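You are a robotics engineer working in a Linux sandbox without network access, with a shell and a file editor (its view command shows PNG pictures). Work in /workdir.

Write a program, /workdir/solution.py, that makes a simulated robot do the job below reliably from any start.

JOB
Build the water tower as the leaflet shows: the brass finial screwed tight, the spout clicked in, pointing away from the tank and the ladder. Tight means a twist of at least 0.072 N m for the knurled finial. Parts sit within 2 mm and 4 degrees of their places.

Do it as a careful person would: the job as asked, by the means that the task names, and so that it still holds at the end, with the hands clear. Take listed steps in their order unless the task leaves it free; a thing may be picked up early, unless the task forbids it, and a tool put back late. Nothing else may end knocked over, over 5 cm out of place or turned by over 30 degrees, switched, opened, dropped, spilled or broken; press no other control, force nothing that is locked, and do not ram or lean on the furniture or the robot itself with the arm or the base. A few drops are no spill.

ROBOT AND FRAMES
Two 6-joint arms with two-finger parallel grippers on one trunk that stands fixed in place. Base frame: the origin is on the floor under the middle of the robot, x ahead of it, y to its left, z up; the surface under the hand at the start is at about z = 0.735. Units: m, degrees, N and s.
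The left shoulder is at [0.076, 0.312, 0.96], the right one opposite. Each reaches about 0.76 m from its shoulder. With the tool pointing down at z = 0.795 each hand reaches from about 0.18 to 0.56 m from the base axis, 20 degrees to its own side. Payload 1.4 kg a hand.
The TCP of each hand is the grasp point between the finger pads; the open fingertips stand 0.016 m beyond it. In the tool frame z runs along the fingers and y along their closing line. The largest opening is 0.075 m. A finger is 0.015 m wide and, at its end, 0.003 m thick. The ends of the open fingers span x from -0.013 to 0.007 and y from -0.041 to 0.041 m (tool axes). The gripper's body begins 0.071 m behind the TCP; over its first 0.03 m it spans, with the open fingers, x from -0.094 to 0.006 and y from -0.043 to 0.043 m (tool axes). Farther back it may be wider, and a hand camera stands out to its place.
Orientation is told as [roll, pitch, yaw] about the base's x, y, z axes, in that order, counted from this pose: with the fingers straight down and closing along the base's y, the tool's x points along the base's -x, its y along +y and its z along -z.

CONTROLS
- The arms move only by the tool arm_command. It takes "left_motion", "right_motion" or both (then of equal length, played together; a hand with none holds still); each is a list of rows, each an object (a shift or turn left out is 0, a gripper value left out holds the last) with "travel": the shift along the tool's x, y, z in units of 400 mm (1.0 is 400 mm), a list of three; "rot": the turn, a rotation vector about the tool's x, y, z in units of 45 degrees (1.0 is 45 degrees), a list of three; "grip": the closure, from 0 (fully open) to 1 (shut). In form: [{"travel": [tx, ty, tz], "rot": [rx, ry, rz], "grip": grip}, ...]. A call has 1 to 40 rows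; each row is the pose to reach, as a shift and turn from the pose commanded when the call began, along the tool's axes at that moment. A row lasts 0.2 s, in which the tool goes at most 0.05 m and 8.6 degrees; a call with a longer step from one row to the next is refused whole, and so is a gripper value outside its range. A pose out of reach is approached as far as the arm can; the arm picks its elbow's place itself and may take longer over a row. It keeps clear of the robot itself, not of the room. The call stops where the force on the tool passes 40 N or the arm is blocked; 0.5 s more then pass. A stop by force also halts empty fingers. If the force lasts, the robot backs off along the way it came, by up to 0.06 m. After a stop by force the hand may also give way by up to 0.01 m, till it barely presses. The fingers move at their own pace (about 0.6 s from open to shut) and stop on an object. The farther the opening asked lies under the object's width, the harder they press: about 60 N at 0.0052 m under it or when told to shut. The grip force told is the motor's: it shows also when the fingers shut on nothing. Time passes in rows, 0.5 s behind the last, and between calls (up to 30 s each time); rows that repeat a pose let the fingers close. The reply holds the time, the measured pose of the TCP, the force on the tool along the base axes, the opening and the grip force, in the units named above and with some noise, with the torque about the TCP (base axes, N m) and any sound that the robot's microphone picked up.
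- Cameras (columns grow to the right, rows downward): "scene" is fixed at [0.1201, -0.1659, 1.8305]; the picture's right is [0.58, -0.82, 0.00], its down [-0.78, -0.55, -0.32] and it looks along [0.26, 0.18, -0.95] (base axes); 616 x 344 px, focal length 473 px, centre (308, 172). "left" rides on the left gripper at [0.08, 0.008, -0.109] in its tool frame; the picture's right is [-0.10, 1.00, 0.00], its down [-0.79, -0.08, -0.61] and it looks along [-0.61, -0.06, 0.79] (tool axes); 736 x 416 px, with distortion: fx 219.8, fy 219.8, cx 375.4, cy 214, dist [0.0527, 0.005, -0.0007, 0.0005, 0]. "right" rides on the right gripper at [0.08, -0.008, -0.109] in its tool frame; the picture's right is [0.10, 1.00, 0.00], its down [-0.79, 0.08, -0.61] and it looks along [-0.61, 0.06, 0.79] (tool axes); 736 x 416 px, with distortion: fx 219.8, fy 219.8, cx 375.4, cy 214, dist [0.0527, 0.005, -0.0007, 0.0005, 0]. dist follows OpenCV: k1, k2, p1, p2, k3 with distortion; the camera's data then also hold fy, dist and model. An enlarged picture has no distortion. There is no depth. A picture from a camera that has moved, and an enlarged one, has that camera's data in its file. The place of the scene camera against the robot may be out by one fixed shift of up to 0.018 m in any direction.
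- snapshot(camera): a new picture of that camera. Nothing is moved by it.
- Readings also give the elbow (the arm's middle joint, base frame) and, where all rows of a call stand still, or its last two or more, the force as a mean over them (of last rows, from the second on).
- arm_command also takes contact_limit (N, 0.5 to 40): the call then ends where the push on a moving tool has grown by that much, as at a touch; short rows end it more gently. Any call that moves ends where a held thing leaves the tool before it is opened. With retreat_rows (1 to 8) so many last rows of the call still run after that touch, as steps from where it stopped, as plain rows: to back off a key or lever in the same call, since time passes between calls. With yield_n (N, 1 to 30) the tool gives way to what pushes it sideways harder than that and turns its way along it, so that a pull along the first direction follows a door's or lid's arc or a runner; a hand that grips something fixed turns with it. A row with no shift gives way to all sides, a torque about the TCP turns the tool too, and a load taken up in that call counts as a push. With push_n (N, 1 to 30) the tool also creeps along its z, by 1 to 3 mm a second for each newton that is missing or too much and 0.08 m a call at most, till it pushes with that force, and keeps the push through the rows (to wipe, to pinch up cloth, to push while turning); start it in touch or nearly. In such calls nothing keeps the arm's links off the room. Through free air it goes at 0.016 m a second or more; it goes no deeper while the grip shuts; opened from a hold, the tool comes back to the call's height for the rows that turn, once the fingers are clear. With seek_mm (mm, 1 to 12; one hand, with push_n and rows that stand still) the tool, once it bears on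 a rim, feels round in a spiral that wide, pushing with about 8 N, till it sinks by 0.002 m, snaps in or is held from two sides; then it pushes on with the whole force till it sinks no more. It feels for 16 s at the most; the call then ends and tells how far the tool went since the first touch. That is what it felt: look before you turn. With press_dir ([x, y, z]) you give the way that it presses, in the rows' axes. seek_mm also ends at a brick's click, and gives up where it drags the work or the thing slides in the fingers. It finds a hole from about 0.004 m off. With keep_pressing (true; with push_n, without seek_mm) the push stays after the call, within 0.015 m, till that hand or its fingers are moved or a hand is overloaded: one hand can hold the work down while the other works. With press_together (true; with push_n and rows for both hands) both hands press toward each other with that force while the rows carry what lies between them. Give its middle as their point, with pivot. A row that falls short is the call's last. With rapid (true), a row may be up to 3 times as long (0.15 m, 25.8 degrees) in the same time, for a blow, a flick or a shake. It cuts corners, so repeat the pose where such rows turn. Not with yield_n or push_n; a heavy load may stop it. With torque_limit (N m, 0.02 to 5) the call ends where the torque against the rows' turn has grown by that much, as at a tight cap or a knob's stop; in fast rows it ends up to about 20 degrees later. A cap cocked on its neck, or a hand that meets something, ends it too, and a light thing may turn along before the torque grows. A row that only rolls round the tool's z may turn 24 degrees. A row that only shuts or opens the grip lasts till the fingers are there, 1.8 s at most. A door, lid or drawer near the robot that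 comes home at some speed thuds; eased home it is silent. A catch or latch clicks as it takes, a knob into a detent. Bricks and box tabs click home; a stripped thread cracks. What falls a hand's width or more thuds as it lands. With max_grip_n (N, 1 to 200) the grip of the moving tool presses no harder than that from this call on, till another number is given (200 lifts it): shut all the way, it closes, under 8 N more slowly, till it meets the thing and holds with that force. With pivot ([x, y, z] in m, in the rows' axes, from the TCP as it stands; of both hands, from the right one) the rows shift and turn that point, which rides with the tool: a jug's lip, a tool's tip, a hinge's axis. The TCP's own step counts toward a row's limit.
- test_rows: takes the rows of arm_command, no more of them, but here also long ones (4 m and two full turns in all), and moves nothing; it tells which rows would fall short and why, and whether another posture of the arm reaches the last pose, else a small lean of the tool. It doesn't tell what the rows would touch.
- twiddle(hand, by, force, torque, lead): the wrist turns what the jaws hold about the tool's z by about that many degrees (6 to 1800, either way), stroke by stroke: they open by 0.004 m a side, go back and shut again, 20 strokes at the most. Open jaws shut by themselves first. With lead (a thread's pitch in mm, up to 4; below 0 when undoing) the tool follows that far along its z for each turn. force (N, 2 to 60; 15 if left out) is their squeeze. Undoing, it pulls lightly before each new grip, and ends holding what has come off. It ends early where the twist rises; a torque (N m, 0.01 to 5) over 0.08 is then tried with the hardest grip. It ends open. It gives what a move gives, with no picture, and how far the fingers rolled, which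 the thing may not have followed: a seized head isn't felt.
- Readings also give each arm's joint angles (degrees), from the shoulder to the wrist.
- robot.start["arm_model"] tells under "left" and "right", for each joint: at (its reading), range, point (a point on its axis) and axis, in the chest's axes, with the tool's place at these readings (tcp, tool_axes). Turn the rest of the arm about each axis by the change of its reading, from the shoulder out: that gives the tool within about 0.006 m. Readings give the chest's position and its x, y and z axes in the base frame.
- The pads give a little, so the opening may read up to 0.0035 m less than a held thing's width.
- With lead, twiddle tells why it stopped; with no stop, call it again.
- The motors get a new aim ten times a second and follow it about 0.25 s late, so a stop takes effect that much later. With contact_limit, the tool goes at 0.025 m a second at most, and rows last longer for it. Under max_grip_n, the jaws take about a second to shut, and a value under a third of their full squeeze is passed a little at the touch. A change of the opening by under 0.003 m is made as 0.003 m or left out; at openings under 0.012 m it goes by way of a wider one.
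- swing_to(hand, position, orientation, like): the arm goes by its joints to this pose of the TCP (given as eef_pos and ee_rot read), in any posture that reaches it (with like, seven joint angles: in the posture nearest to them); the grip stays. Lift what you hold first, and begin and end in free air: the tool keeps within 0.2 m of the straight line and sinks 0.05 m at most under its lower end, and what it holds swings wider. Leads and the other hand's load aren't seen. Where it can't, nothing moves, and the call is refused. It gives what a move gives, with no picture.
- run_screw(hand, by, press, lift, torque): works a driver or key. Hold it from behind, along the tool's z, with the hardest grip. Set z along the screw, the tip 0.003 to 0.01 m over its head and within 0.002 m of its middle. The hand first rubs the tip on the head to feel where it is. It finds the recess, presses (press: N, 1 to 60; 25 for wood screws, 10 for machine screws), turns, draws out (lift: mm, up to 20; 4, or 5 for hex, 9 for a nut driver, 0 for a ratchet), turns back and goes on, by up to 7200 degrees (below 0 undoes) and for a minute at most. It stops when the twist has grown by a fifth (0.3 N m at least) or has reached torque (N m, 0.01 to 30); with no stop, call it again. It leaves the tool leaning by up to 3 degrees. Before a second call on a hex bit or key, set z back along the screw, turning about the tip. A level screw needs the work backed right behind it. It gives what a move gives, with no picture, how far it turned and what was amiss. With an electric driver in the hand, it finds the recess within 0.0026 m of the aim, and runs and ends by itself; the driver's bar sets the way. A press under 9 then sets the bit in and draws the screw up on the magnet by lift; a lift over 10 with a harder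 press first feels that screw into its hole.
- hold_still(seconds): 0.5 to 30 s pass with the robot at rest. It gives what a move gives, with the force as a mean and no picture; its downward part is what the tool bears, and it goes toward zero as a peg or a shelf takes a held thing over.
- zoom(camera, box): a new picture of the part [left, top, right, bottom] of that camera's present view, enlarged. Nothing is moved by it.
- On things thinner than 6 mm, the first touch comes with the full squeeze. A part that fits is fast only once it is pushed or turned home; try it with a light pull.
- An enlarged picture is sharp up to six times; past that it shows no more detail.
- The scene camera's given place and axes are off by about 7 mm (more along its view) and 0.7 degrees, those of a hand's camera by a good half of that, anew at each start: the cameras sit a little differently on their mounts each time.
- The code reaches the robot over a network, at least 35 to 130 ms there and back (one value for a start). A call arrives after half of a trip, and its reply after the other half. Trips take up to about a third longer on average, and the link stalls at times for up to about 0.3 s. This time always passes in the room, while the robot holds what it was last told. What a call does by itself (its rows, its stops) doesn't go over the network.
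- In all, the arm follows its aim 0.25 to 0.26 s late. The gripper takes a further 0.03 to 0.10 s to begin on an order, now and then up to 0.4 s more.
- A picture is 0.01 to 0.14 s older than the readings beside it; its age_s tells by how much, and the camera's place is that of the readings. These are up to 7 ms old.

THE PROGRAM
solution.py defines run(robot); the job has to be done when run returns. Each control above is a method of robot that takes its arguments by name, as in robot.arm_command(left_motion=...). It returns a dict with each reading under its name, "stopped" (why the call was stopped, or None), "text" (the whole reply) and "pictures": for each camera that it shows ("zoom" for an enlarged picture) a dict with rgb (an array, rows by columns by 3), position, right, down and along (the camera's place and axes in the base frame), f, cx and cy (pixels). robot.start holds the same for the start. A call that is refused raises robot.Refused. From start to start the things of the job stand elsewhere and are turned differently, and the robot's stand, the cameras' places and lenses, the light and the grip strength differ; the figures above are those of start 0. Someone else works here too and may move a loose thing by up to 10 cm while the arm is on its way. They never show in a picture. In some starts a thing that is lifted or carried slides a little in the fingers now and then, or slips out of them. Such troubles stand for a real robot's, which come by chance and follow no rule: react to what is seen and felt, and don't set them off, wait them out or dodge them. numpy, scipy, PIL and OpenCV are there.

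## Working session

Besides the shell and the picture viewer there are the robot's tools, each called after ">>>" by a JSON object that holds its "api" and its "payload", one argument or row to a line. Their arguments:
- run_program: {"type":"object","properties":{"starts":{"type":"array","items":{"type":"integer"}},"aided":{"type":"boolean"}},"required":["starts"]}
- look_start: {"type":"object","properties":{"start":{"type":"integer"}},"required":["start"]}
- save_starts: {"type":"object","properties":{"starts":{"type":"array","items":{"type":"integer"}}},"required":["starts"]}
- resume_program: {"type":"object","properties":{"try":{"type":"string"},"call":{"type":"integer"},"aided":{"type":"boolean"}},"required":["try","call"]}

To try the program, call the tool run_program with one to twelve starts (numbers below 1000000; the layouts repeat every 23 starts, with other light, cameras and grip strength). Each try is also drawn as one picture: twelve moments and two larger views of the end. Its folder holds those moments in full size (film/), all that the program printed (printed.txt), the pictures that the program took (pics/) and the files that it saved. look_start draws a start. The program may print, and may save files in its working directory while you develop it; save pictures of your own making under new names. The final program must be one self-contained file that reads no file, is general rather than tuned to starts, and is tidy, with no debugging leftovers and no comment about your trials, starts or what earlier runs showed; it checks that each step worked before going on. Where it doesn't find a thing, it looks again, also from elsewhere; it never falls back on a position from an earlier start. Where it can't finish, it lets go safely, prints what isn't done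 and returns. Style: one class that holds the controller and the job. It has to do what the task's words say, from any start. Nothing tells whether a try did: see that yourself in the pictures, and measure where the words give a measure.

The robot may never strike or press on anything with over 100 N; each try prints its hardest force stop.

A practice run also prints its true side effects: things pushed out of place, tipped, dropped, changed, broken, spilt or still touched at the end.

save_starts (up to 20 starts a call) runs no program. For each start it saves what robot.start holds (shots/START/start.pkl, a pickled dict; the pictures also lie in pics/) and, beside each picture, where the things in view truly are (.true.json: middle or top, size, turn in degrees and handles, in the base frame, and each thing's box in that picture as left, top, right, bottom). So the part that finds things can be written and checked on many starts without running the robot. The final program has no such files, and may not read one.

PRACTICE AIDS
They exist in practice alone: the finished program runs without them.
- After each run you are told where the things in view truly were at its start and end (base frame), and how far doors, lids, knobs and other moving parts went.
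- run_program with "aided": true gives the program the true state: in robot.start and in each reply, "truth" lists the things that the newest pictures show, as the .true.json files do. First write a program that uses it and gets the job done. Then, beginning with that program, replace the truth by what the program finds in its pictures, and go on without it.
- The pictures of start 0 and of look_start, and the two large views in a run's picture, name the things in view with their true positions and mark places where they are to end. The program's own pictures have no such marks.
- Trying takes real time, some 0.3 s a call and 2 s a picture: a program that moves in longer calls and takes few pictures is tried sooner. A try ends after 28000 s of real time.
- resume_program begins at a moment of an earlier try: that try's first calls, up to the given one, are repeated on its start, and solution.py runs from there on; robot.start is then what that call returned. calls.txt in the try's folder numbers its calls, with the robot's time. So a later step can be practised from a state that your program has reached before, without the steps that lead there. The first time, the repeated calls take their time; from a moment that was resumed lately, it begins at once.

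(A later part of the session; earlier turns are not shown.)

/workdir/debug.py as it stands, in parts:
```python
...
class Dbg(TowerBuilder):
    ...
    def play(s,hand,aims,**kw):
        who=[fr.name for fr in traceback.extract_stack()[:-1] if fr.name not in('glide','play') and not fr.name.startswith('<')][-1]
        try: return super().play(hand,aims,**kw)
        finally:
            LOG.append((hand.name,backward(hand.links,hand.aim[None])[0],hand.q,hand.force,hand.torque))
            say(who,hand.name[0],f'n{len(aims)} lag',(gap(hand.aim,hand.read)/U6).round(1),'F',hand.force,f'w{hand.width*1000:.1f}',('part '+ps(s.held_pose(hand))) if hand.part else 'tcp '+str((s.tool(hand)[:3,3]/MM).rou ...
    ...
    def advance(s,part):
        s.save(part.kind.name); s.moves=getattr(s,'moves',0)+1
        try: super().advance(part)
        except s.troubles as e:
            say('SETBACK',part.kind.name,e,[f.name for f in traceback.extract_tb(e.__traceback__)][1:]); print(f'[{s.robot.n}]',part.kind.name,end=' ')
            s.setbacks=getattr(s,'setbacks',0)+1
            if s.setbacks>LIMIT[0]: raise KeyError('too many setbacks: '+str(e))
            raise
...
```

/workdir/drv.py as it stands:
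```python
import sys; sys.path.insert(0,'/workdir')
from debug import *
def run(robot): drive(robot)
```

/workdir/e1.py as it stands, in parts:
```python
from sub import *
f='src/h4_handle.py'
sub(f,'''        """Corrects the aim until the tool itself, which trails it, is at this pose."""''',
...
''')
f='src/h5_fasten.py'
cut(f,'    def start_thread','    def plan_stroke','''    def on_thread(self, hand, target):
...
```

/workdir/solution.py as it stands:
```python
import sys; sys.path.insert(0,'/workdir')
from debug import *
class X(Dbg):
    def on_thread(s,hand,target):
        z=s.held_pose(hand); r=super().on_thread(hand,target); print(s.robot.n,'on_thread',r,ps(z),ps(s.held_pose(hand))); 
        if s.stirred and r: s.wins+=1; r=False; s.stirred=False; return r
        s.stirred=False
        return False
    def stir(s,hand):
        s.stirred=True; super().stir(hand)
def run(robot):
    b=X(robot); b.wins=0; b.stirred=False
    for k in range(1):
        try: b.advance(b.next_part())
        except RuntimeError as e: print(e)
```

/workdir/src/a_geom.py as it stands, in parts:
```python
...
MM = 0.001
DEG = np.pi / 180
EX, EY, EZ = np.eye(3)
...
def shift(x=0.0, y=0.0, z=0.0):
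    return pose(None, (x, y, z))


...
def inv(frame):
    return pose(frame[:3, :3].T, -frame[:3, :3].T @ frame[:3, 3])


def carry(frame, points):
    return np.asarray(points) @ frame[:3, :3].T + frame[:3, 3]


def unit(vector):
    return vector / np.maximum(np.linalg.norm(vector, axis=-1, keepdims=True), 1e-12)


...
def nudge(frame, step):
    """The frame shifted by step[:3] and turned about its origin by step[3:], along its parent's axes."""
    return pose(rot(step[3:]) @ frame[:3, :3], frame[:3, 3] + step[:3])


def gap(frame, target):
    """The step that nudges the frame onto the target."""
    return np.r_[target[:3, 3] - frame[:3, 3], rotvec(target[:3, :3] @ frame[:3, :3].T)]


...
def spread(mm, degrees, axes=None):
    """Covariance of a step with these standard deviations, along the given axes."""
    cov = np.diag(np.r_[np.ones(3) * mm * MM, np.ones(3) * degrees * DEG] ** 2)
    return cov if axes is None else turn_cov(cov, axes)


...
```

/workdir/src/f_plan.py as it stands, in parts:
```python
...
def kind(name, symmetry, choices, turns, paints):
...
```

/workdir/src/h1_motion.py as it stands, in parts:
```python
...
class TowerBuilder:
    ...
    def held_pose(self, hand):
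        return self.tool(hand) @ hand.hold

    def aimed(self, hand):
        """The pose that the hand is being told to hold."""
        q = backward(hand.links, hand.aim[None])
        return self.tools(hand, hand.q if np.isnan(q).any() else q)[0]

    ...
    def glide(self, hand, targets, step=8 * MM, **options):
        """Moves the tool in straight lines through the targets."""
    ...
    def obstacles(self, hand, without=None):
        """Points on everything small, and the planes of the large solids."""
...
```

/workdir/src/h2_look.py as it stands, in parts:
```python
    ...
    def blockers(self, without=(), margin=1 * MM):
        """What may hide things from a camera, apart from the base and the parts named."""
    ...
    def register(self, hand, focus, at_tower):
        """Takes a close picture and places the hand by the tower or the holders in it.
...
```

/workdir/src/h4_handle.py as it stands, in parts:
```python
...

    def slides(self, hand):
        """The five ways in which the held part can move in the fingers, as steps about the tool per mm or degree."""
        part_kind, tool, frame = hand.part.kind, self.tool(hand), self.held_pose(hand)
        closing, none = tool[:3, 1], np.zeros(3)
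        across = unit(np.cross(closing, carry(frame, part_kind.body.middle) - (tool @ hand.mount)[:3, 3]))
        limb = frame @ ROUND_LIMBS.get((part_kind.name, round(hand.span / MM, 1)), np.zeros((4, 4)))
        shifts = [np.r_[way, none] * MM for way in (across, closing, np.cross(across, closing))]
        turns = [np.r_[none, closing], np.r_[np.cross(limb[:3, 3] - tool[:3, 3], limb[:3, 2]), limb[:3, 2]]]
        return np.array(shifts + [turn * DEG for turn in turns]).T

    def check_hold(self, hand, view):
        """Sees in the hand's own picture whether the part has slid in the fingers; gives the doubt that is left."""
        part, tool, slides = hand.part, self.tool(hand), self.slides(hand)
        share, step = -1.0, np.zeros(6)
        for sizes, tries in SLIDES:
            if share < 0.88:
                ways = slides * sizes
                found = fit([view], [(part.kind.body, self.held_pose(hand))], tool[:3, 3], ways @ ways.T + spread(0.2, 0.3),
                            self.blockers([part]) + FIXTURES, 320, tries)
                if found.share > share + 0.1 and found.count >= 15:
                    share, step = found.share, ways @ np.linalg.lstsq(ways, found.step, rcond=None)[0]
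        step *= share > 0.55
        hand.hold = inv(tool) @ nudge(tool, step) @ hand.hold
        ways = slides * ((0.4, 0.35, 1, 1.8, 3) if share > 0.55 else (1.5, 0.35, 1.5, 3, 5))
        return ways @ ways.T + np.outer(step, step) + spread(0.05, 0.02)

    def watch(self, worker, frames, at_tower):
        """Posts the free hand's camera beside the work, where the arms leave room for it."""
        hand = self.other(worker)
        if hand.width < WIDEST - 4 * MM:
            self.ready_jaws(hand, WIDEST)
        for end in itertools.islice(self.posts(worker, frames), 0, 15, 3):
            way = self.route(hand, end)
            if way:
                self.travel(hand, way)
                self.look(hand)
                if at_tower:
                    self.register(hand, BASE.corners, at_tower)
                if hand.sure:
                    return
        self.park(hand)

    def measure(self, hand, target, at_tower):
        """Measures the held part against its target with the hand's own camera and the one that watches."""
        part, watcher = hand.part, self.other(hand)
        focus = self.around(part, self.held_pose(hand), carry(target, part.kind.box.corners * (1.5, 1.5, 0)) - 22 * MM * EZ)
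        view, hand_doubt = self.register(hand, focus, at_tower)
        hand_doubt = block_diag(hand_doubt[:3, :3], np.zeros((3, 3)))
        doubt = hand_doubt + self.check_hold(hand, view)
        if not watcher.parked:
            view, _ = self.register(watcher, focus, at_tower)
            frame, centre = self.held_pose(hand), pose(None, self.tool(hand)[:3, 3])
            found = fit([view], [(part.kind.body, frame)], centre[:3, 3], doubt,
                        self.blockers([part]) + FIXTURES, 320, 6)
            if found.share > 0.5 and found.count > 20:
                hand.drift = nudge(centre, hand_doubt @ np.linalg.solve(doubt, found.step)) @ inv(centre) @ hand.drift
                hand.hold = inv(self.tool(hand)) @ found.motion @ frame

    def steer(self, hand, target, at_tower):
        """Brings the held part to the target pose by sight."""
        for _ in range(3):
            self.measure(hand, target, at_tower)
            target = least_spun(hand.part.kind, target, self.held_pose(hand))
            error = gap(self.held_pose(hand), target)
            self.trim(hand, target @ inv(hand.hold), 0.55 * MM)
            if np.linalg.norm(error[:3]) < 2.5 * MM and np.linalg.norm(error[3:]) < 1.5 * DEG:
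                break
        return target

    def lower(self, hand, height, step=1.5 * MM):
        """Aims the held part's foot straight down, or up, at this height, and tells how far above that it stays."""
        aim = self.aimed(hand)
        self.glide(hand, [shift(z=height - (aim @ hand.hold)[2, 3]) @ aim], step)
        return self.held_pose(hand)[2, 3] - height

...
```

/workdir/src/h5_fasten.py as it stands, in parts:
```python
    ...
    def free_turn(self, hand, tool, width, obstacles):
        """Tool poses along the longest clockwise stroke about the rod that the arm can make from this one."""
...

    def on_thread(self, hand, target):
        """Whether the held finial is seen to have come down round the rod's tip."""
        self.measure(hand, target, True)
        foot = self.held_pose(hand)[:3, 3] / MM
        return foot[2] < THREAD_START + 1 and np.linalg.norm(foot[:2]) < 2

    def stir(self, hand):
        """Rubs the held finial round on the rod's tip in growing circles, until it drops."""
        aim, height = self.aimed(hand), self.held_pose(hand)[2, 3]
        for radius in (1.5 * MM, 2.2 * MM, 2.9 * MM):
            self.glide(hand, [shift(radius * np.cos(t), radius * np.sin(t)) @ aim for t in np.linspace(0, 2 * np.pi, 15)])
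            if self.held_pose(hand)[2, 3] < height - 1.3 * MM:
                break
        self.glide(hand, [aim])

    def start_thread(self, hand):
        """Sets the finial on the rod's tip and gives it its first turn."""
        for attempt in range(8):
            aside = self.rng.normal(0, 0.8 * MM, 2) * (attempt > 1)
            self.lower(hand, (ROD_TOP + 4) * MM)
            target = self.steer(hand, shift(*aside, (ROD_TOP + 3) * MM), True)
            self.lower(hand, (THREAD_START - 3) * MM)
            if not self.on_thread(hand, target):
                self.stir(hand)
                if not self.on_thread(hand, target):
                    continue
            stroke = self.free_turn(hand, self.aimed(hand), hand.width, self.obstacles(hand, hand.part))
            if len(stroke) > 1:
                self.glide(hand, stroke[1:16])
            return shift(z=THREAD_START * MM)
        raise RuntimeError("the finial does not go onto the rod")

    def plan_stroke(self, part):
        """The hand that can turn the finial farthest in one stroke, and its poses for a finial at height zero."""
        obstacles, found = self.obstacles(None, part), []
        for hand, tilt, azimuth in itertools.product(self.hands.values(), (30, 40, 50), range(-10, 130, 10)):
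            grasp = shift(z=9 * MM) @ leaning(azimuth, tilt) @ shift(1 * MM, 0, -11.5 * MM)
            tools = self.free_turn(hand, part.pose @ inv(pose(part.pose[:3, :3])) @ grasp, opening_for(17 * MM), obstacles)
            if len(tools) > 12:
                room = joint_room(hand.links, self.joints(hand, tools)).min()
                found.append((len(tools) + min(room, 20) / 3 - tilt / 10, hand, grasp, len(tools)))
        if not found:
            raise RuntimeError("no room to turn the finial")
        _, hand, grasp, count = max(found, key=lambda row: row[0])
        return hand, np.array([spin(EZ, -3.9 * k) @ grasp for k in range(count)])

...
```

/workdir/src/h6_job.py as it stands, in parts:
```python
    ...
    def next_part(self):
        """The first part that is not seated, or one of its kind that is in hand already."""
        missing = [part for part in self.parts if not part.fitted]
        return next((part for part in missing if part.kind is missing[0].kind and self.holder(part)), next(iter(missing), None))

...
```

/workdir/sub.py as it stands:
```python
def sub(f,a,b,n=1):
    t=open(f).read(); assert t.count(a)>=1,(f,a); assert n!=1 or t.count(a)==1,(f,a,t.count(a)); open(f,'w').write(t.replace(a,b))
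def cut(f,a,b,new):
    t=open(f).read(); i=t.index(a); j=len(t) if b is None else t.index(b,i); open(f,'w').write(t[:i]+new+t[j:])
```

View /workdir/view/a.png

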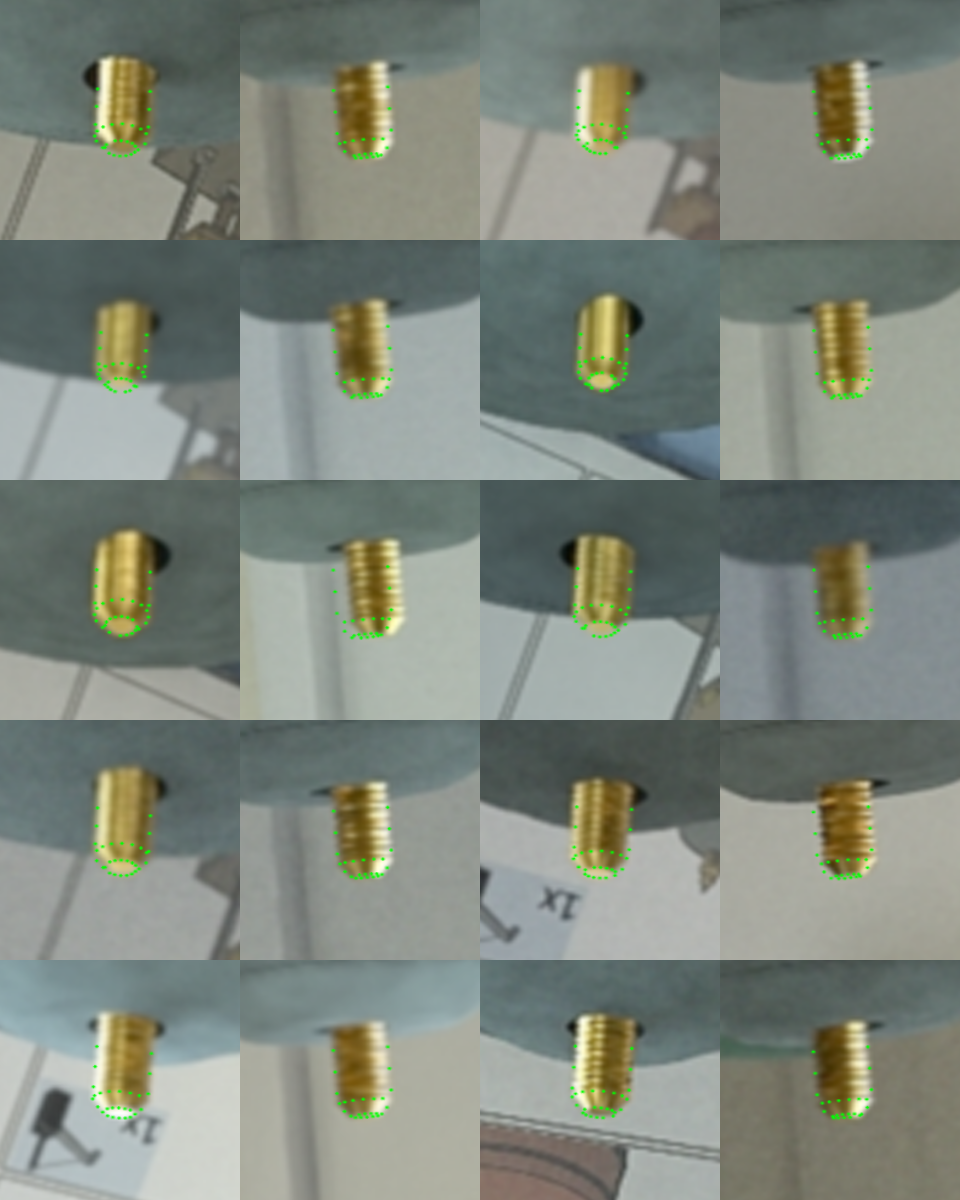

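```bash
cd /workdir && cat > e2.py <<'E'
from sub import *
sub('src/a_geom.py','''def gap(frame, target):''','''def motion(centre, step):
    """The rigid motion of a step about this point."""
    return nudge(shift(*centre), step) @ shift(*-centre)


def gap(frame, target):''')
f='src/h4_handle.py'
cut(f,'    def slides(','    def watch(','''    def slides(self, hand):
        """The held part's middle, and the five ways in which it can move in the fingers, as steps per mm or degree."""
        part_kind, tool, frame = hand.part.kind, self.tool(hand), self.held_pose(hand)
        middle, closing, none = carry(frame, part_kind.body.middle), tool[:3, 1], np.zeros(3)
        across = unit(np.cross(closing, middle - (tool @ hand.mount)[:3, 3]))
        limb = frame @ ROUND_LIMBS.get((part_kind.name, round(hand.span / MM, 1)), np.zeros((4, 4)))
        shifts = [np.r_[way, none] * MM for way in (across, closing, np.cross(across, closing))]
        turns = [np.r_[none, closing], np.r_[np.cross(limb[:3, 3] - middle, limb[:3, 2]), limb[:3, 2]]]
        return middle, np.array(shifts + [turn * DEG for turn in turns]).T

    def check_hold(self, hand, view):
        """Sees in the hand's own picture whether the part has slid in the fingers; gives the doubt that is left."""
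        part, frame, (middle, slides) = hand.part, self.held_pose(hand), self.slides(hand)
        share, amounts = -1.0, np.zeros(5)
        for sizes, tries in SLIDES:
            if share < 0.88:
                ways = slides * sizes
                found = fit([view], [(part.kind.body, frame)], middle, ways @ ways.T + spread(0.2, 0.3),
                            self.blockers([part]) + FIXTURES, 320, tries)
                if found.share > share + 0.1 and found.count >= 15:
                    share, amounts = found.share, sizes * np.linalg.lstsq(ways, found.step, rcond=None)[0]
        if share > 0.55:
            hand.hold = inv(self.tool(hand)) @ motion(middle, slides @ amounts) @ frame
        ways = slides * (np.hypot((0.4, 0.35, 1, 1.8, 3), amounts * (0, 0, 1, 1, 0)) if share > 0.55 else (1.5, 0.35, 1.5, 3, 5))
        return ways @ ways.T + spread(0.05, 0.02)

''')
cut(f,'''        if not watcher.parked:
            view, _ = self.register(watcher''','    def steer(','''        if not watcher.parked:
            view, _ = self.register(watcher, focus, at_tower)
            frame = self.held_pose(hand)
            middle = carry(frame, part.kind.body.middle)
            # The part's size in the picture says too little of its distance to be trusted.
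            depth = np.r_[unit(middle - view[1][:3, 3]), 0, 0, 0] * 2.5 * MM
            total = doubt + np.outer(depth, depth)
            found = fit([view], [(part.kind.body, frame)], middle, total, self.blockers([part]) + FIXTURES, 320, 6)
            if found.share > 0.5 and found.count > 20:
                pull = np.linalg.solve(total, found.step)
                hand.drift = motion(middle, hand_doubt @ pull) @ hand.drift
                hand.hold = inv(self.tool(hand)) @ motion(middle, doubt @ pull) @ frame

''')
E
python3 e2.py
cat > x_fin.py <<'E'
import sys; sys.path.insert(0,'/workdir')
from debug import *
class X(Dbg):
    def where(s,hand,target):
        s.measure(hand,target,True); return s.held_pose(hand)[:3,3]/MM
    def start_thread(s,hand):
        for k in range(12):
            s.lower(hand,(ROD_TOP+4)*MM)
            t=k*2.4; aside=1.0*MM*np.array([np.cos(t),np.sin(t)])
            target=s.steer(hand,shift(*aside,(ROD_TOP+3)*MM),True)
            mode=k%3
            deep=(5,8,3)[mode]
            s.lower(hand,(ROD_TOP-deep)*MM)
            p0=s.where(hand,target); t0=s.robot.last['clock']; zs=[s.held_pose(hand)[2,3]/MM]
            if p0[2]>154.7:
                if mode<2:
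                    aim=s.aimed(hand)
                    for radius in (1.0,1.6,2.2,2.8):
                        s.glide(hand,[shift(radius*MM*np.cos(t),radius*MM*np.sin(t))@aim for t in np.linspace(0,2*np.pi,20)])
                        zs.append(s.held_pose(hand)[2,3]/MM)
                        if zs[-1]<zs[0]-1.3: break
                    s.glide(hand,[aim])
                else:
                    d=hand.aim[:3,:3].T@-EZ
                    r=s.play(hand,[hand.aim]*2,push_n=4,seek_mm=3,press_dir=list(d)); print([l for l in r['text'].split('\n') if 'seek' in l.lower() or 'sank' in l or 'felt' in l][:2])
                    hand.aim=hand.read
                p1=s.where(hand,target)
            else: p1=p0
            print(k,'mode',mode,p0.round(1),'->',p1.round(1),np.round(zs,1),'IN' if p1[2]<154.7 else 'out',round(s.robot.last['clock']-t0),'s',hand.force)
            s.glide(hand,[s.tool(hand)])
        raise RuntimeError('done')
def run(robot):
    b=X(robot)
    try: b.advance(b.next_part())
    except RuntimeError as e: print(e)
E
cp x_fin.py solution.py; python3 -c "import debug"
```

```text
(no output)
```

>>> {"api": "resume_program", "payload": {
  "try": "029_start40",
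  "call": 533
}}

```text
start 40: the program ran to its end; ended at 915 s after 117 calls; force stops 0; side effects: tower finial is still touched; picture: runs/031_start40/film.png
truly, at the start (base frame, m): boarded pipe shaft middle [0.504, -0.171, 0.775], turned 148.0 degrees; timber leg middle [0.54, 0.22, 0.778], turned -90.0 degrees; timber leg middle [0.54, 0.175, 0.778], turned -90.0 degrees; timber leg middle [0.54, 0.13, 0.778], turned -90.0 degrees; timber leg middle [0.54, 0.085, 0.778], turned -90.0 degrees; plank deck middle [0.411, -0.298, 0.751], turned -157.0 degrees; stave tank middle [0.545, -0.337, 0.769], turned -26.0 degrees; conical roof middle [0.574, -0.43, 0.754], turned 116.0 degrees; ladder middle [0.46, 0.23, 0.79], turned -90.0 degrees; knurled finial middle [0.442, -0.43, 0.751], turned 138.0 degrees; filler spout middle [0.615, 0.063, 0.75], turned -145.0 degrees; tower base middle [0.515, -0.07, 0.822], turned -90.0 degrees; blue project board middle [0.61, -0.07, 0.742], turned -90.0 degrees; blue lead middle [0.64, 0.471, 0.737]; water tower leaflet middle [0.767, -0.07, 0.877], turned -90.0 degrees
truly, at the end (base frame, m): boarded pipe shaft middle [0.514, -0.071, 0.783], turned 90.0 degrees; timber leg middle [0.493, -0.094, 0.786], turned 0.0 degrees; timber leg middle [0.493, -0.048, 0.786], turned -90.0 degrees; timber leg middle [0.535, -0.048, 0.787], turned 180.0 degrees; plank deck middle [0.514, -0.07, 0.821], turned -90.0 degrees; stave tank middle [0.514, -0.07, 0.848], turned 21.0 degrees; conical roof middle [0.514, -0.07, 0.883], turned 161.0 degrees; ladder middle [0.46, 0.23, 0.79], turned -90.0 degrees; knurled finial middle [0.512, -0.072, 0.911], turned -111.0 degrees; filler spout middle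 [0.616, 0.063, 0.75], turned -146.0 degrees; tower base middle [0.514, -0.071, 0.822], turned -90.0 degrees; blue project board middle [0.61, -0.07, 0.742], turned -90.0 degrees; water tower leaflet middle [0.767, -0.07, 0.877], turned -90.0 degrees
0 mode 0 [  0.4   1.1 155.5] -> [  2.5   1.7 155.8] [155.5 155.9 155.9 155.8 155.8] out 20 s [ 4.6 -0.2  0.9]
1 mode 1 [ -1.9   1.9 155.6] -> [ -0.7  -0.9 153.1] [155.6 155.8 156.  155.8 153.1] IN 20 s [ 5.8 -2.5  1.9]
2 mode 2 [ -0.9  -1.1 153.1] -> [ -0.9  -1.1 153.1] [153.1] IN 0 s [-1.6 -1.7  2.1]
3 mode 0 [  1.1   2.6 155.9] -> [  3.    3.4 156. ] [155.9 155.9 155.8 156.6 155.7] out 20 s [ 5.4 -0.6  1.6]
4 mode 1 [ -1.2   1.1 155.8] -> [ -0.6   0.7 155.9] [155.8 156.2 156.  156.  155.9] out 20 s [ 3.  -2.4  2.9]
[650] finial the right hand was stopped: stopped in row 2 (right hand): it sank and bears again, or is held from two sides; the commanded pose is now the measured one
```

```bash
cd /workdir && python3 - <<'E'
s=open('x_fin.py').read()
s=s.replace("aim=s.aimed(hand)\n","aim=shift(*-p0[:2]*MM)@s.aimed(hand)\n").replace("(1.0,1.6,2.2,2.8)","(1.2,1.8,2.4,3.0)")
s=s.replace("s.glide(hand,[aim])","s.glide(hand,[shift(*(s.tool(hand)-s.aimed(hand))[:2,3])@s.aimed(hand)])")
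s=s.replace("""r=s.play(hand,[hand.aim]*2,push_n=4,seek_mm=3,press_dir=list(d)); print([l for l in r['text'].split('\\n') if 'seek' in l.lower() or 'sank' in l or 'felt' in l][:2])""",
"""
                    try: s.play(hand,[hand.aim]*2,push_n=4,seek_mm=3,press_dir=list(d))
                    except RuntimeError as e: print(str(e)[50:130])""")
s=s.replace("range(12)","range(15)").replace("aside=1.0*MM","aside=0.6*MM")
open('x_fin.py','w').write(s)
E
cp x_fin.py solution.py; python3 -c "import x_fin"
```

```text
(no output)
```

>>> {"api": "resume_program", "payload": {
  "try": "029_start40",
  "call": 533
}}

```text
start 40: the program ran to its end; ended at 1017 s after 291 calls; force stops 0; side effects: tower finial is still touched; picture: runs/032_start40/film.png
truly, at the start (base frame, m): boarded pipe shaft middle [0.504, -0.171, 0.775], turned 148.0 degrees; timber leg middle [0.54, 0.22, 0.778], turned -90.0 degrees; timber leg middle [0.54, 0.175, 0.778], turned -90.0 degrees; timber leg middle [0.54, 0.13, 0.778], turned -90.0 degrees; timber leg middle [0.54, 0.085, 0.778], turned -90.0 degrees; plank deck middle [0.411, -0.298, 0.751], turned -157.0 degrees; stave tank middle [0.545, -0.337, 0.769], turned -26.0 degrees; conical roof middle [0.574, -0.43, 0.754], turned 116.0 degrees; ladder middle [0.46, 0.23, 0.79], turned -90.0 degrees; knurled finial middle [0.442, -0.43, 0.751], turned 138.0 degrees; filler spout middle [0.615, 0.063, 0.75], turned -145.0 degrees; tower base middle [0.515, -0.07, 0.822], turned -90.0 degrees; blue project board middle [0.61, -0.07, 0.742], turned -90.0 degrees; blue lead middle [0.64, 0.471, 0.737]; water tower leaflet middle [0.767, -0.07, 0.877], turned -90.0 degrees
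truly, at the end (base frame, m): boarded pipe shaft middle [0.516, -0.068, 0.783], turned 90.0 degrees; timber leg middle [0.495, -0.091, 0.786], turned 0.0 degrees; timber leg middle [0.495, -0.045, 0.786], turned -91.0 degrees; timber leg middle [0.537, -0.045, 0.786], turned 180.0 degrees; plank deck middle [0.516, -0.067, 0.821], turned -90.0 degrees; stave tank middle [0.516, -0.068, 0.848], turned 21.0 degrees; conical roof middle [0.516, -0.068, 0.883], turned 162.0 degrees; ladder middle [0.46, 0.231, 0.79], turned -90.0 degrees; knurled finial middle [0.516, -0.067, 0.91], turned -112.0 degrees; filler spout middle [0.616, 0.064, 0.75], turned -146.0 degrees; tower base middle [0.516, -0.068, 0.822], turned -90.0 degrees; blue project board middle [0.61, -0.069, 0.742], turned -90.0 degrees; water tower leaflet middle [0.767, -0.069, 0.877], turned -90.0 degrees
0 mode 0 [  0.    1.1 155.5] -> [ -0.1  -0.8 153. ] [155.5 153.4] IN 6 s [ 0.6 -2.2  2.2]
1 mode 1 [  0.   -0.2 155. ] -> [ -0.5  -0.2 153. ] [155.  153.5] IN 6 s [-5.7 -1.4  2. ]
2 mode 2 [  0.    0.2 156.4] -> [ -0.5   0.3 153.1] [156.4] IN 18 s [6.2 2.2 6.4]
3 mode 0 [ -0.8  -0.2 153. ] -> [ -0.8  -0.2 153. ] [153.] IN 0 s [-3.9  1.   9.6]
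4 mode 1 [ -0.8  -0.  153.1] -> [ -0.8  -0.  153.1] [153.1] IN 0 s [-4.6  0.5 10.6]
5 mode 2 [ -0.9  -0.1 153. ] -> [ -0.9  -0.1 153. ] [153.] IN 0 s [ 2.  -2.4  8.2]
6 mode 0 [ -0.8  -0.2 153.1] -> [ -0.8  -0.2 153.1] [153.1] IN 0 s [ 1.7 -4.3 10.6]
7 mode 1 [ -0.8  -0.2 153.1] -> [ -0.8  -0.2 153.1] [153.1] IN 0 s [-2.  -7.  12.6]
8 mode 2 [ -0.9  -0.3 153.1] -> [ -0.9  -0.3 153.1] [153.1] IN 0 s [ 2.6 -4.7 11.3]
9 mode 0 [ -0.8  -0.3 153.1] -> [ -0.8  -0.3 153.1] [153.1] IN 0 s [-4.5 -6.2 12.2]
10 mode 1 [ -0.8  -0.2 153.1] -> [ -0.8  -0.2 153.1] [153.1] IN 0 s [-0.6 -6.7 14.9]
11 mode 2 [ -0.9  -0.3 153. ] -> [ -0.9  -0.3 153. ] [153.] IN 0 s [ 1.5 -7.1 14.7]
12 mode 0 [ -0.8  -0.2 153.1] -> [ -0.8  -0.2 153.1] [153.1] IN 0 s [ 0.  -6.7 14.9]
13 mode 1 [ -1.   -0.1 153.1] -> [ -1.   -0.1 153.1] [153.1] IN 0 s [ 0.1 -9.9 19.5]
14 mode 2 [ -0.9  -0.3 153. ] -> [ -0.9  -0.3 153. ] [153.] IN 0 s [ 1.  -8.5 16.9]
[824] finial done
```

```bash
cd /workdir && cat > e3.py <<'E'
from sub import *
f='src/h5_fasten.py'
cut(f,'    def on_thread','    def plan_stroke','''    def stir(self, hand):
        """Rubs the held finial about on the rod's tip in growing circles, until it drops round it."""
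        foot = self.held_pose(hand)[:3, 3]
        aim = shift(*-foot[:2]) @ self.aimed(hand)
        for radius in np.array([1.2, 1.8, 2.4, 3.0]) * MM:
            self.glide(hand, [shift(radius * np.cos(t), radius * np.sin(t)) @ aim for t in np.linspace(0, 2 * np.pi, 20)])
            if self.held_pose(hand)[2, 3] < foot[2] - 1.3 * MM:
                break
        self.glide(hand, [aim])

    def start_thread(self, hand):
        """Sets the finial on the rod's tip and gives it its first turn."""
        for attempt in range(8):
            aside = self.rng.normal(0, 0.7 * MM, 2) * (attempt > 1)
            self.lower(hand, (ROD_TOP + 4) * MM)
            target = self.steer(hand, shift(*aside, (ROD_TOP + 3) * MM), True)
            self.lower(hand, (THREAD_START - 3) * MM)
            self.measure(hand, target, True)
            if self.held_pose(hand)[2, 3] > (THREAD_START + 0.7) * MM:
                self.stir(hand)
                self.measure(hand, target, True)
            foot = self.held_pose(hand)[:3, 3] / MM
            if foot[2] < THREAD_START + 0.7 and np.linalg.norm(foot[:2]) < 2.2:
                stroke = self.free_turn(hand, self.aimed(hand), hand.width, self.obstacles(hand, hand.part))
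                if len(stroke) > 1:
                    self.glide(hand, stroke[1:16])
                return shift(z=THREAD_START * MM)
        raise RuntimeError("the finial does not go onto the rod")

''')
E
python3 e3.py && python3 -c "import debug" && cp drv.py solution.py && rm -f resume/* && cp runs/029_start27/states/0689_ladder.pkl runs/029_start30/states/0698_ladder.pkl runs/029_start24/states/0817_spout.pkl resume/ && ls resume
```

```text
0689_ladder.pkl
0698_ladder.pkl
0817_spout.pkl
```

>>> {"api": "resume_program", "payload": {
  "try": "029_start27",
  "call": 689
}}

```text
start 27: the program ran to its end; ended at 1479 s after 140 calls; force stops 0; side effects: none; picture: runs/033_start27/film.png
truly, at the start (base frame, m): boarded pipe shaft middle [0.458, 0.188, 0.775], turned -54.0 degrees; timber leg middle [0.49, 0.17, 0.778], turned -90.0 degrees; timber leg middle [0.49, 0.125, 0.778], turned -90.0 degrees; timber leg middle [0.49, 0.08, 0.778], turned -90.0 degrees; timber leg middle [0.49, 0.035, 0.778], turned -90.0 degrees; plank deck middle [0.39, -0.31, 0.751], turned -90.0 degrees; stave tank middle [0.33, -0.459, 0.769], turned -76.0 degrees; conical roof middle [0.528, -0.485, 0.754], turned 83.0 degrees; ladder middle [0.41, 0.18, 0.79], turned -90.0 degrees; knurled finial middle [0.331, -0.362, 0.751], turned -119.0 degrees; filler spout middle [0.364, -0.048, 0.75], turned 43.0 degrees; tower base middle [0.465, -0.12, 0.822], turned -90.0 degrees; blue project board middle [0.56, -0.12, 0.742], turned -90.0 degrees; blue plug middle [0.57, 0.574, 0.741], turned 180.0 degrees; blue lead middle [0.59, 0.421, 0.737]; blue plug middle [0.61, 0.574, 0.741], turned -180.0 degrees
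truly, at the end (base frame, m): boarded pipe shaft middle [0.465, -0.121, 0.783], turned 0.0 degrees; timber leg middle [0.445, -0.144, 0.786], turned 0.0 degrees; timber leg middle [0.445, -0.097, 0.786], turned -90.0 degrees; timber leg middle [0.487, -0.144, 0.786], turned 0.0 degrees; timber leg middle [0.487, -0.097, 0.786], turned 180.0 degrees; plank deck middle [0.466, -0.121, 0.821], turned -90.0 degrees; stave tank middle [0.466, -0.12, 0.848], turned -76.0 degrees; conical roof middle [0.466, -0.12, 0.883], turned 138.0 degrees; ladder middle [0.466, -0.179, 0.798], turned -92.0 degrees; knurled finial middle [0.466, -0.12, 0.905], turned -123.0 degrees; filler spout middle [0.466, -0.063, 0.84], turned -90.0 degrees; blue lead middle [0.59, 0.421, 0.737]; green club t-shirt middle [0.433, -0.78, 0.765], its own corners (two of the hem, then the upper outer ends) [[0.356, -0.759, 0.737], [0.422, -0.809, 0.74], [0.421, -0.866, 0.736], [0.378, -0.691, 0.736]], the middle of its top edge [0.532, -0.805, 0.744], 18% lying open
   SOUND 819 heard: snap
ladder:1m/1t@712 spout:6m/2t@824
end calls 829 pics 47 clock 1478.7 O [ 0.483 -0.108  0.744]
shaft*(0.2,-0.1,7.6;t0.0,y90.1) leg*(20.8,23.1,8.0;t0.1,y-89.9) leg*(21.0,-23.2,8.0;t0.1,y89.7) leg*(-20.7,23.2,8.0;t0.1,y0.4) leg*(-20.7,-23.2,8.0;t0.0,y90.1) deck*(0.7,-0.0,69.9;t0.1,y0.2) tank*(-0.4,0.5,79.0;t0.4,y0.2) roof*(0.0,0.9,128.9;t0.2,y59.9) finial*(-0.0,-0.0,148.0;t0.0,y-0.0) ladder*(0.2,-59.1,8.1;t0.2,y-1.6) spout*(0.5,43.0,72.9;t0.1,y0.2)
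```

>>> {"api": "resume_program", "payload": {
  "try": "029_start30",
  "call": 698
}}

```text
start 30: the program ran to its end; ended at 1434 s after 149 calls; force stops 0; side effects: none; picture: runs/034_start30/film.png
truly, at the start (base frame, m): boarded pipe shaft middle [0.31, 0.153, 0.775], turned 16.0 degrees; timber leg middle [0.44, 0.27, 0.778], turned -90.0 degrees; timber leg middle [0.44, 0.225, 0.778], turned -90.0 degrees; timber leg middle [0.44, 0.18, 0.778], turned -90.0 degrees; timber leg middle [0.44, 0.135, 0.778], turned -90.0 degrees; plank deck middle [0.288, -0.283, 0.751], turned -90.0 degrees; stave tank middle [0.495, -0.168, 0.769], turned -121.0 degrees; conical roof middle [0.381, -0.363, 0.754], turned -70.0 degrees; ladder middle [0.36, 0.28, 0.79], turned -90.0 degrees; knurled finial middle [0.344, -0.277, 0.751], turned -67.0 degrees; filler spout middle [0.294, 0.327, 0.75], turned 55.0 degrees; blue lead middle [0.54, 0.521, 0.737]; green club t-shirt middle [0.384, -0.68, 0.765], its own corners (two of the hem, then the upper outer ends) [[0.306, -0.659, 0.737], [0.372, -0.709, 0.74], [0.371, -0.766, 0.736], [0.329, -0.591, 0.736]], the middle of its top edge [0.482, -0.705, 0.744], 18% lying open; yellow lead middle [0.625, 0.521, 0.737]; tower base middle [0.415, -0.02, 0.822], turned -90.0 degrees; blue project board middle [0.51, -0.02, 0.742], turned -90.0 degrees
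truly, at the end (base frame, m): boarded pipe shaft middle [0.415, -0.02, 0.783], turned -90.0 degrees; timber leg middle [0.394, -0.043, 0.786], turned -90.0 degrees; timber leg middle [0.395, 0.003, 0.786], turned -90.0 degrees; timber leg middle [0.437, -0.043, 0.786], turned 0.0 degrees; timber leg middle [0.437, 0.003, 0.786], turned -180.0 degrees; plank deck middle [0.416, -0.02, 0.821], turned -90.0 degrees; stave tank middle [0.415, -0.02, 0.848], turned -117.0 degrees; conical roof middle [0.415, -0.02, 0.883], turned 17.0 degrees; ladder middle [0.416, -0.079, 0.798], turned -91.0 degrees; knurled finial middle [0.416, -0.02, 0.905], turned 165.0 degrees; filler spout middle [0.416, 0.038, 0.84], turned -90.0 degrees; green club t-shirt middle [0.384, -0.68, 0.765], its own corners (two of the hem, then the upper outer ends) [[0.306, -0.659, 0.737], [0.372, -0.709, 0.74], [0.371, -0.766, 0.736], [0.329, -0.591, 0.736]], the middle of its top edge [0.482, -0.705, 0.744], 18% lying open; blue lead middle [0.54, 0.521, 0.737]; blue plug middle [0.52, 0.675, 0.741], turned -180.0 degrees
   SOUND 837 heard: snap
ladder:2m/2t@749 spout:4m/2t@842
end calls 847 pics 46 clock 1433.8 O [ 0.423 -0.018  0.744]
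shaft*(-0.2,0.1,7.6;t0.1,y-89.7) leg*(20.9,23.1,8.0;t0.1,y-89.7) leg*(20.8,-22.8,8.0;t0.1,y90.6) leg*(-20.8,23.3,8.0;t0.1,y0.0) leg*(-20.8,-22.7,8.0;t0.2,y0.2) deck*(0.4,0.2,70.0;t0.1,y-0.1) tank*(-0.7,-0.6,79.1;t0.4,y-0.0) roof*(-0.9,0.0,129.0;t0.1,y89.9) finial*(0.0,0.0,148.2;t0.0,y0.0) ladder*(0.1,-59.0,8.0;t0.1,y-1.4) spout*(0.4,43.2,73.0;t0.1,y-0.1)
```

>>> {"api": "resume_program", "payload": {
  "try": "029_start24",
  "call": 817
}}

```text
start 24: the program ran to its end; ended at 1508 s after 88 calls; force stops 0; side effects: none; picture: runs/035_start24/film.png
truly, at the start (base frame, m): boarded pipe shaft middle [0.361, 0.288, 0.775], turned 162.0 degrees; timber leg middle [0.49, 0.22, 0.778], turned -90.0 degrees; timber leg middle [0.49, 0.175, 0.778], turned -90.0 degrees; timber leg middle [0.49, 0.13, 0.778], turned -90.0 degrees; timber leg middle [0.49, 0.085, 0.778], turned -90.0 degrees; plank deck middle [0.321, -0.276, 0.751], turned 84.0 degrees; stave tank middle [0.404, -0.395, 0.769], turned -15.0 degrees; conical roof middle [0.502, -0.223, 0.754], turned -141.0 degrees; ladder middle [0.41, 0.23, 0.79], turned -90.0 degrees; knurled finial middle [0.341, -0.389, 0.751], turned 137.0 degrees; filler spout middle [0.592, 0.128, 0.75], turned 20.0 degrees; blue plug middle [0.57, 0.625, 0.741], turned -180.0 degrees; blue lead middle [0.59, 0.471, 0.737]; green club t-shirt middle [0.434, -0.73, 0.765], its own corners (two of the hem, then the upper outer ends) [[0.356, -0.709, 0.737], [0.422, -0.759, 0.74], [0.421, -0.816, 0.736], [0.379, -0.641, 0.736]], the middle of its top edge [0.532, -0.755, 0.744], 18% lying open; blue plug middle [0.61, 0.625, 0.741], turned -180.0 degrees; yellow plug middle [0.655, 0.625, 0.741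], turned -180.0 degrees
truly, at the end (base frame, m): boarded pipe shaft middle [0.465, -0.07, 0.783], turned 89.0 degrees; timber leg middle [0.444, -0.092, 0.786], turned -2.0 degrees; timber leg middle [0.445, -0.046, 0.786], turned -92.0 degrees; timber leg middle [0.486, -0.093, 0.786], turned -1.0 degrees; timber leg middle [0.487, -0.047, 0.786], turned 179.0 degrees; plank deck middle [0.466, -0.07, 0.821], turned -92.0 degrees; stave tank middle [0.466, -0.069, 0.848], turned 72.0 degrees; conical roof middle [0.466, -0.069, 0.883], turned -101.0 degrees; ladder middle [0.464, -0.129, 0.798], turned -92.0 degrees; knurled finial middle [0.465, -0.07, 0.905], turned 76.0 degrees; filler spout middle [0.467, -0.012, 0.84], turned -91.0 degrees; green club t-shirt middle [0.434, -0.73, 0.765], its own corners (two of the hem, then the upper outer ends) [[0.356, -0.709, 0.737], [0.422, -0.759, 0.74], [0.421, -0.816, 0.736], [0.379, -0.641, 0.736]], the middle of its top edge [0.532, -0.755, 0.744], 18% lying open; blue lead middle [0.59, 0.471, 0.737]; blue plug middle [0.57, 0.625, 0.741], turned -180.0 degrees
   SOUND 895 heard: snap
spout:3m/2t@900
end calls 905 pics 27 clock 1507.9 O [ 0.477 -0.054  0.744]
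shaft*(-0.0,0.1,7.6;t0.1,y0.3) leg*(21.1,23.1,8.0;t0.1,y-90.5) leg*(21.0,-22.8,8.0;t0.1,y90.0) leg*(-20.8,22.8,8.0;t0.1,y-0.3) leg*(-21.0,-23.0,8.0;t0.0,y87.4) deck*(-0.0,-0.1,69.9;t0.1,y-0.0) tank*(-0.1,0.5,78.8;t0.2,y89.8) roof*(0.5,-0.2,128.8;t0.2,y44.9) finial*(-0.0,-0.0,147.8;t0.0,y0.0) ladder*(-0.1,-58.6,8.1;t0.1,y-0.8) spout*(0.0,42.9,72.9;t0.1,y-0.0)
```

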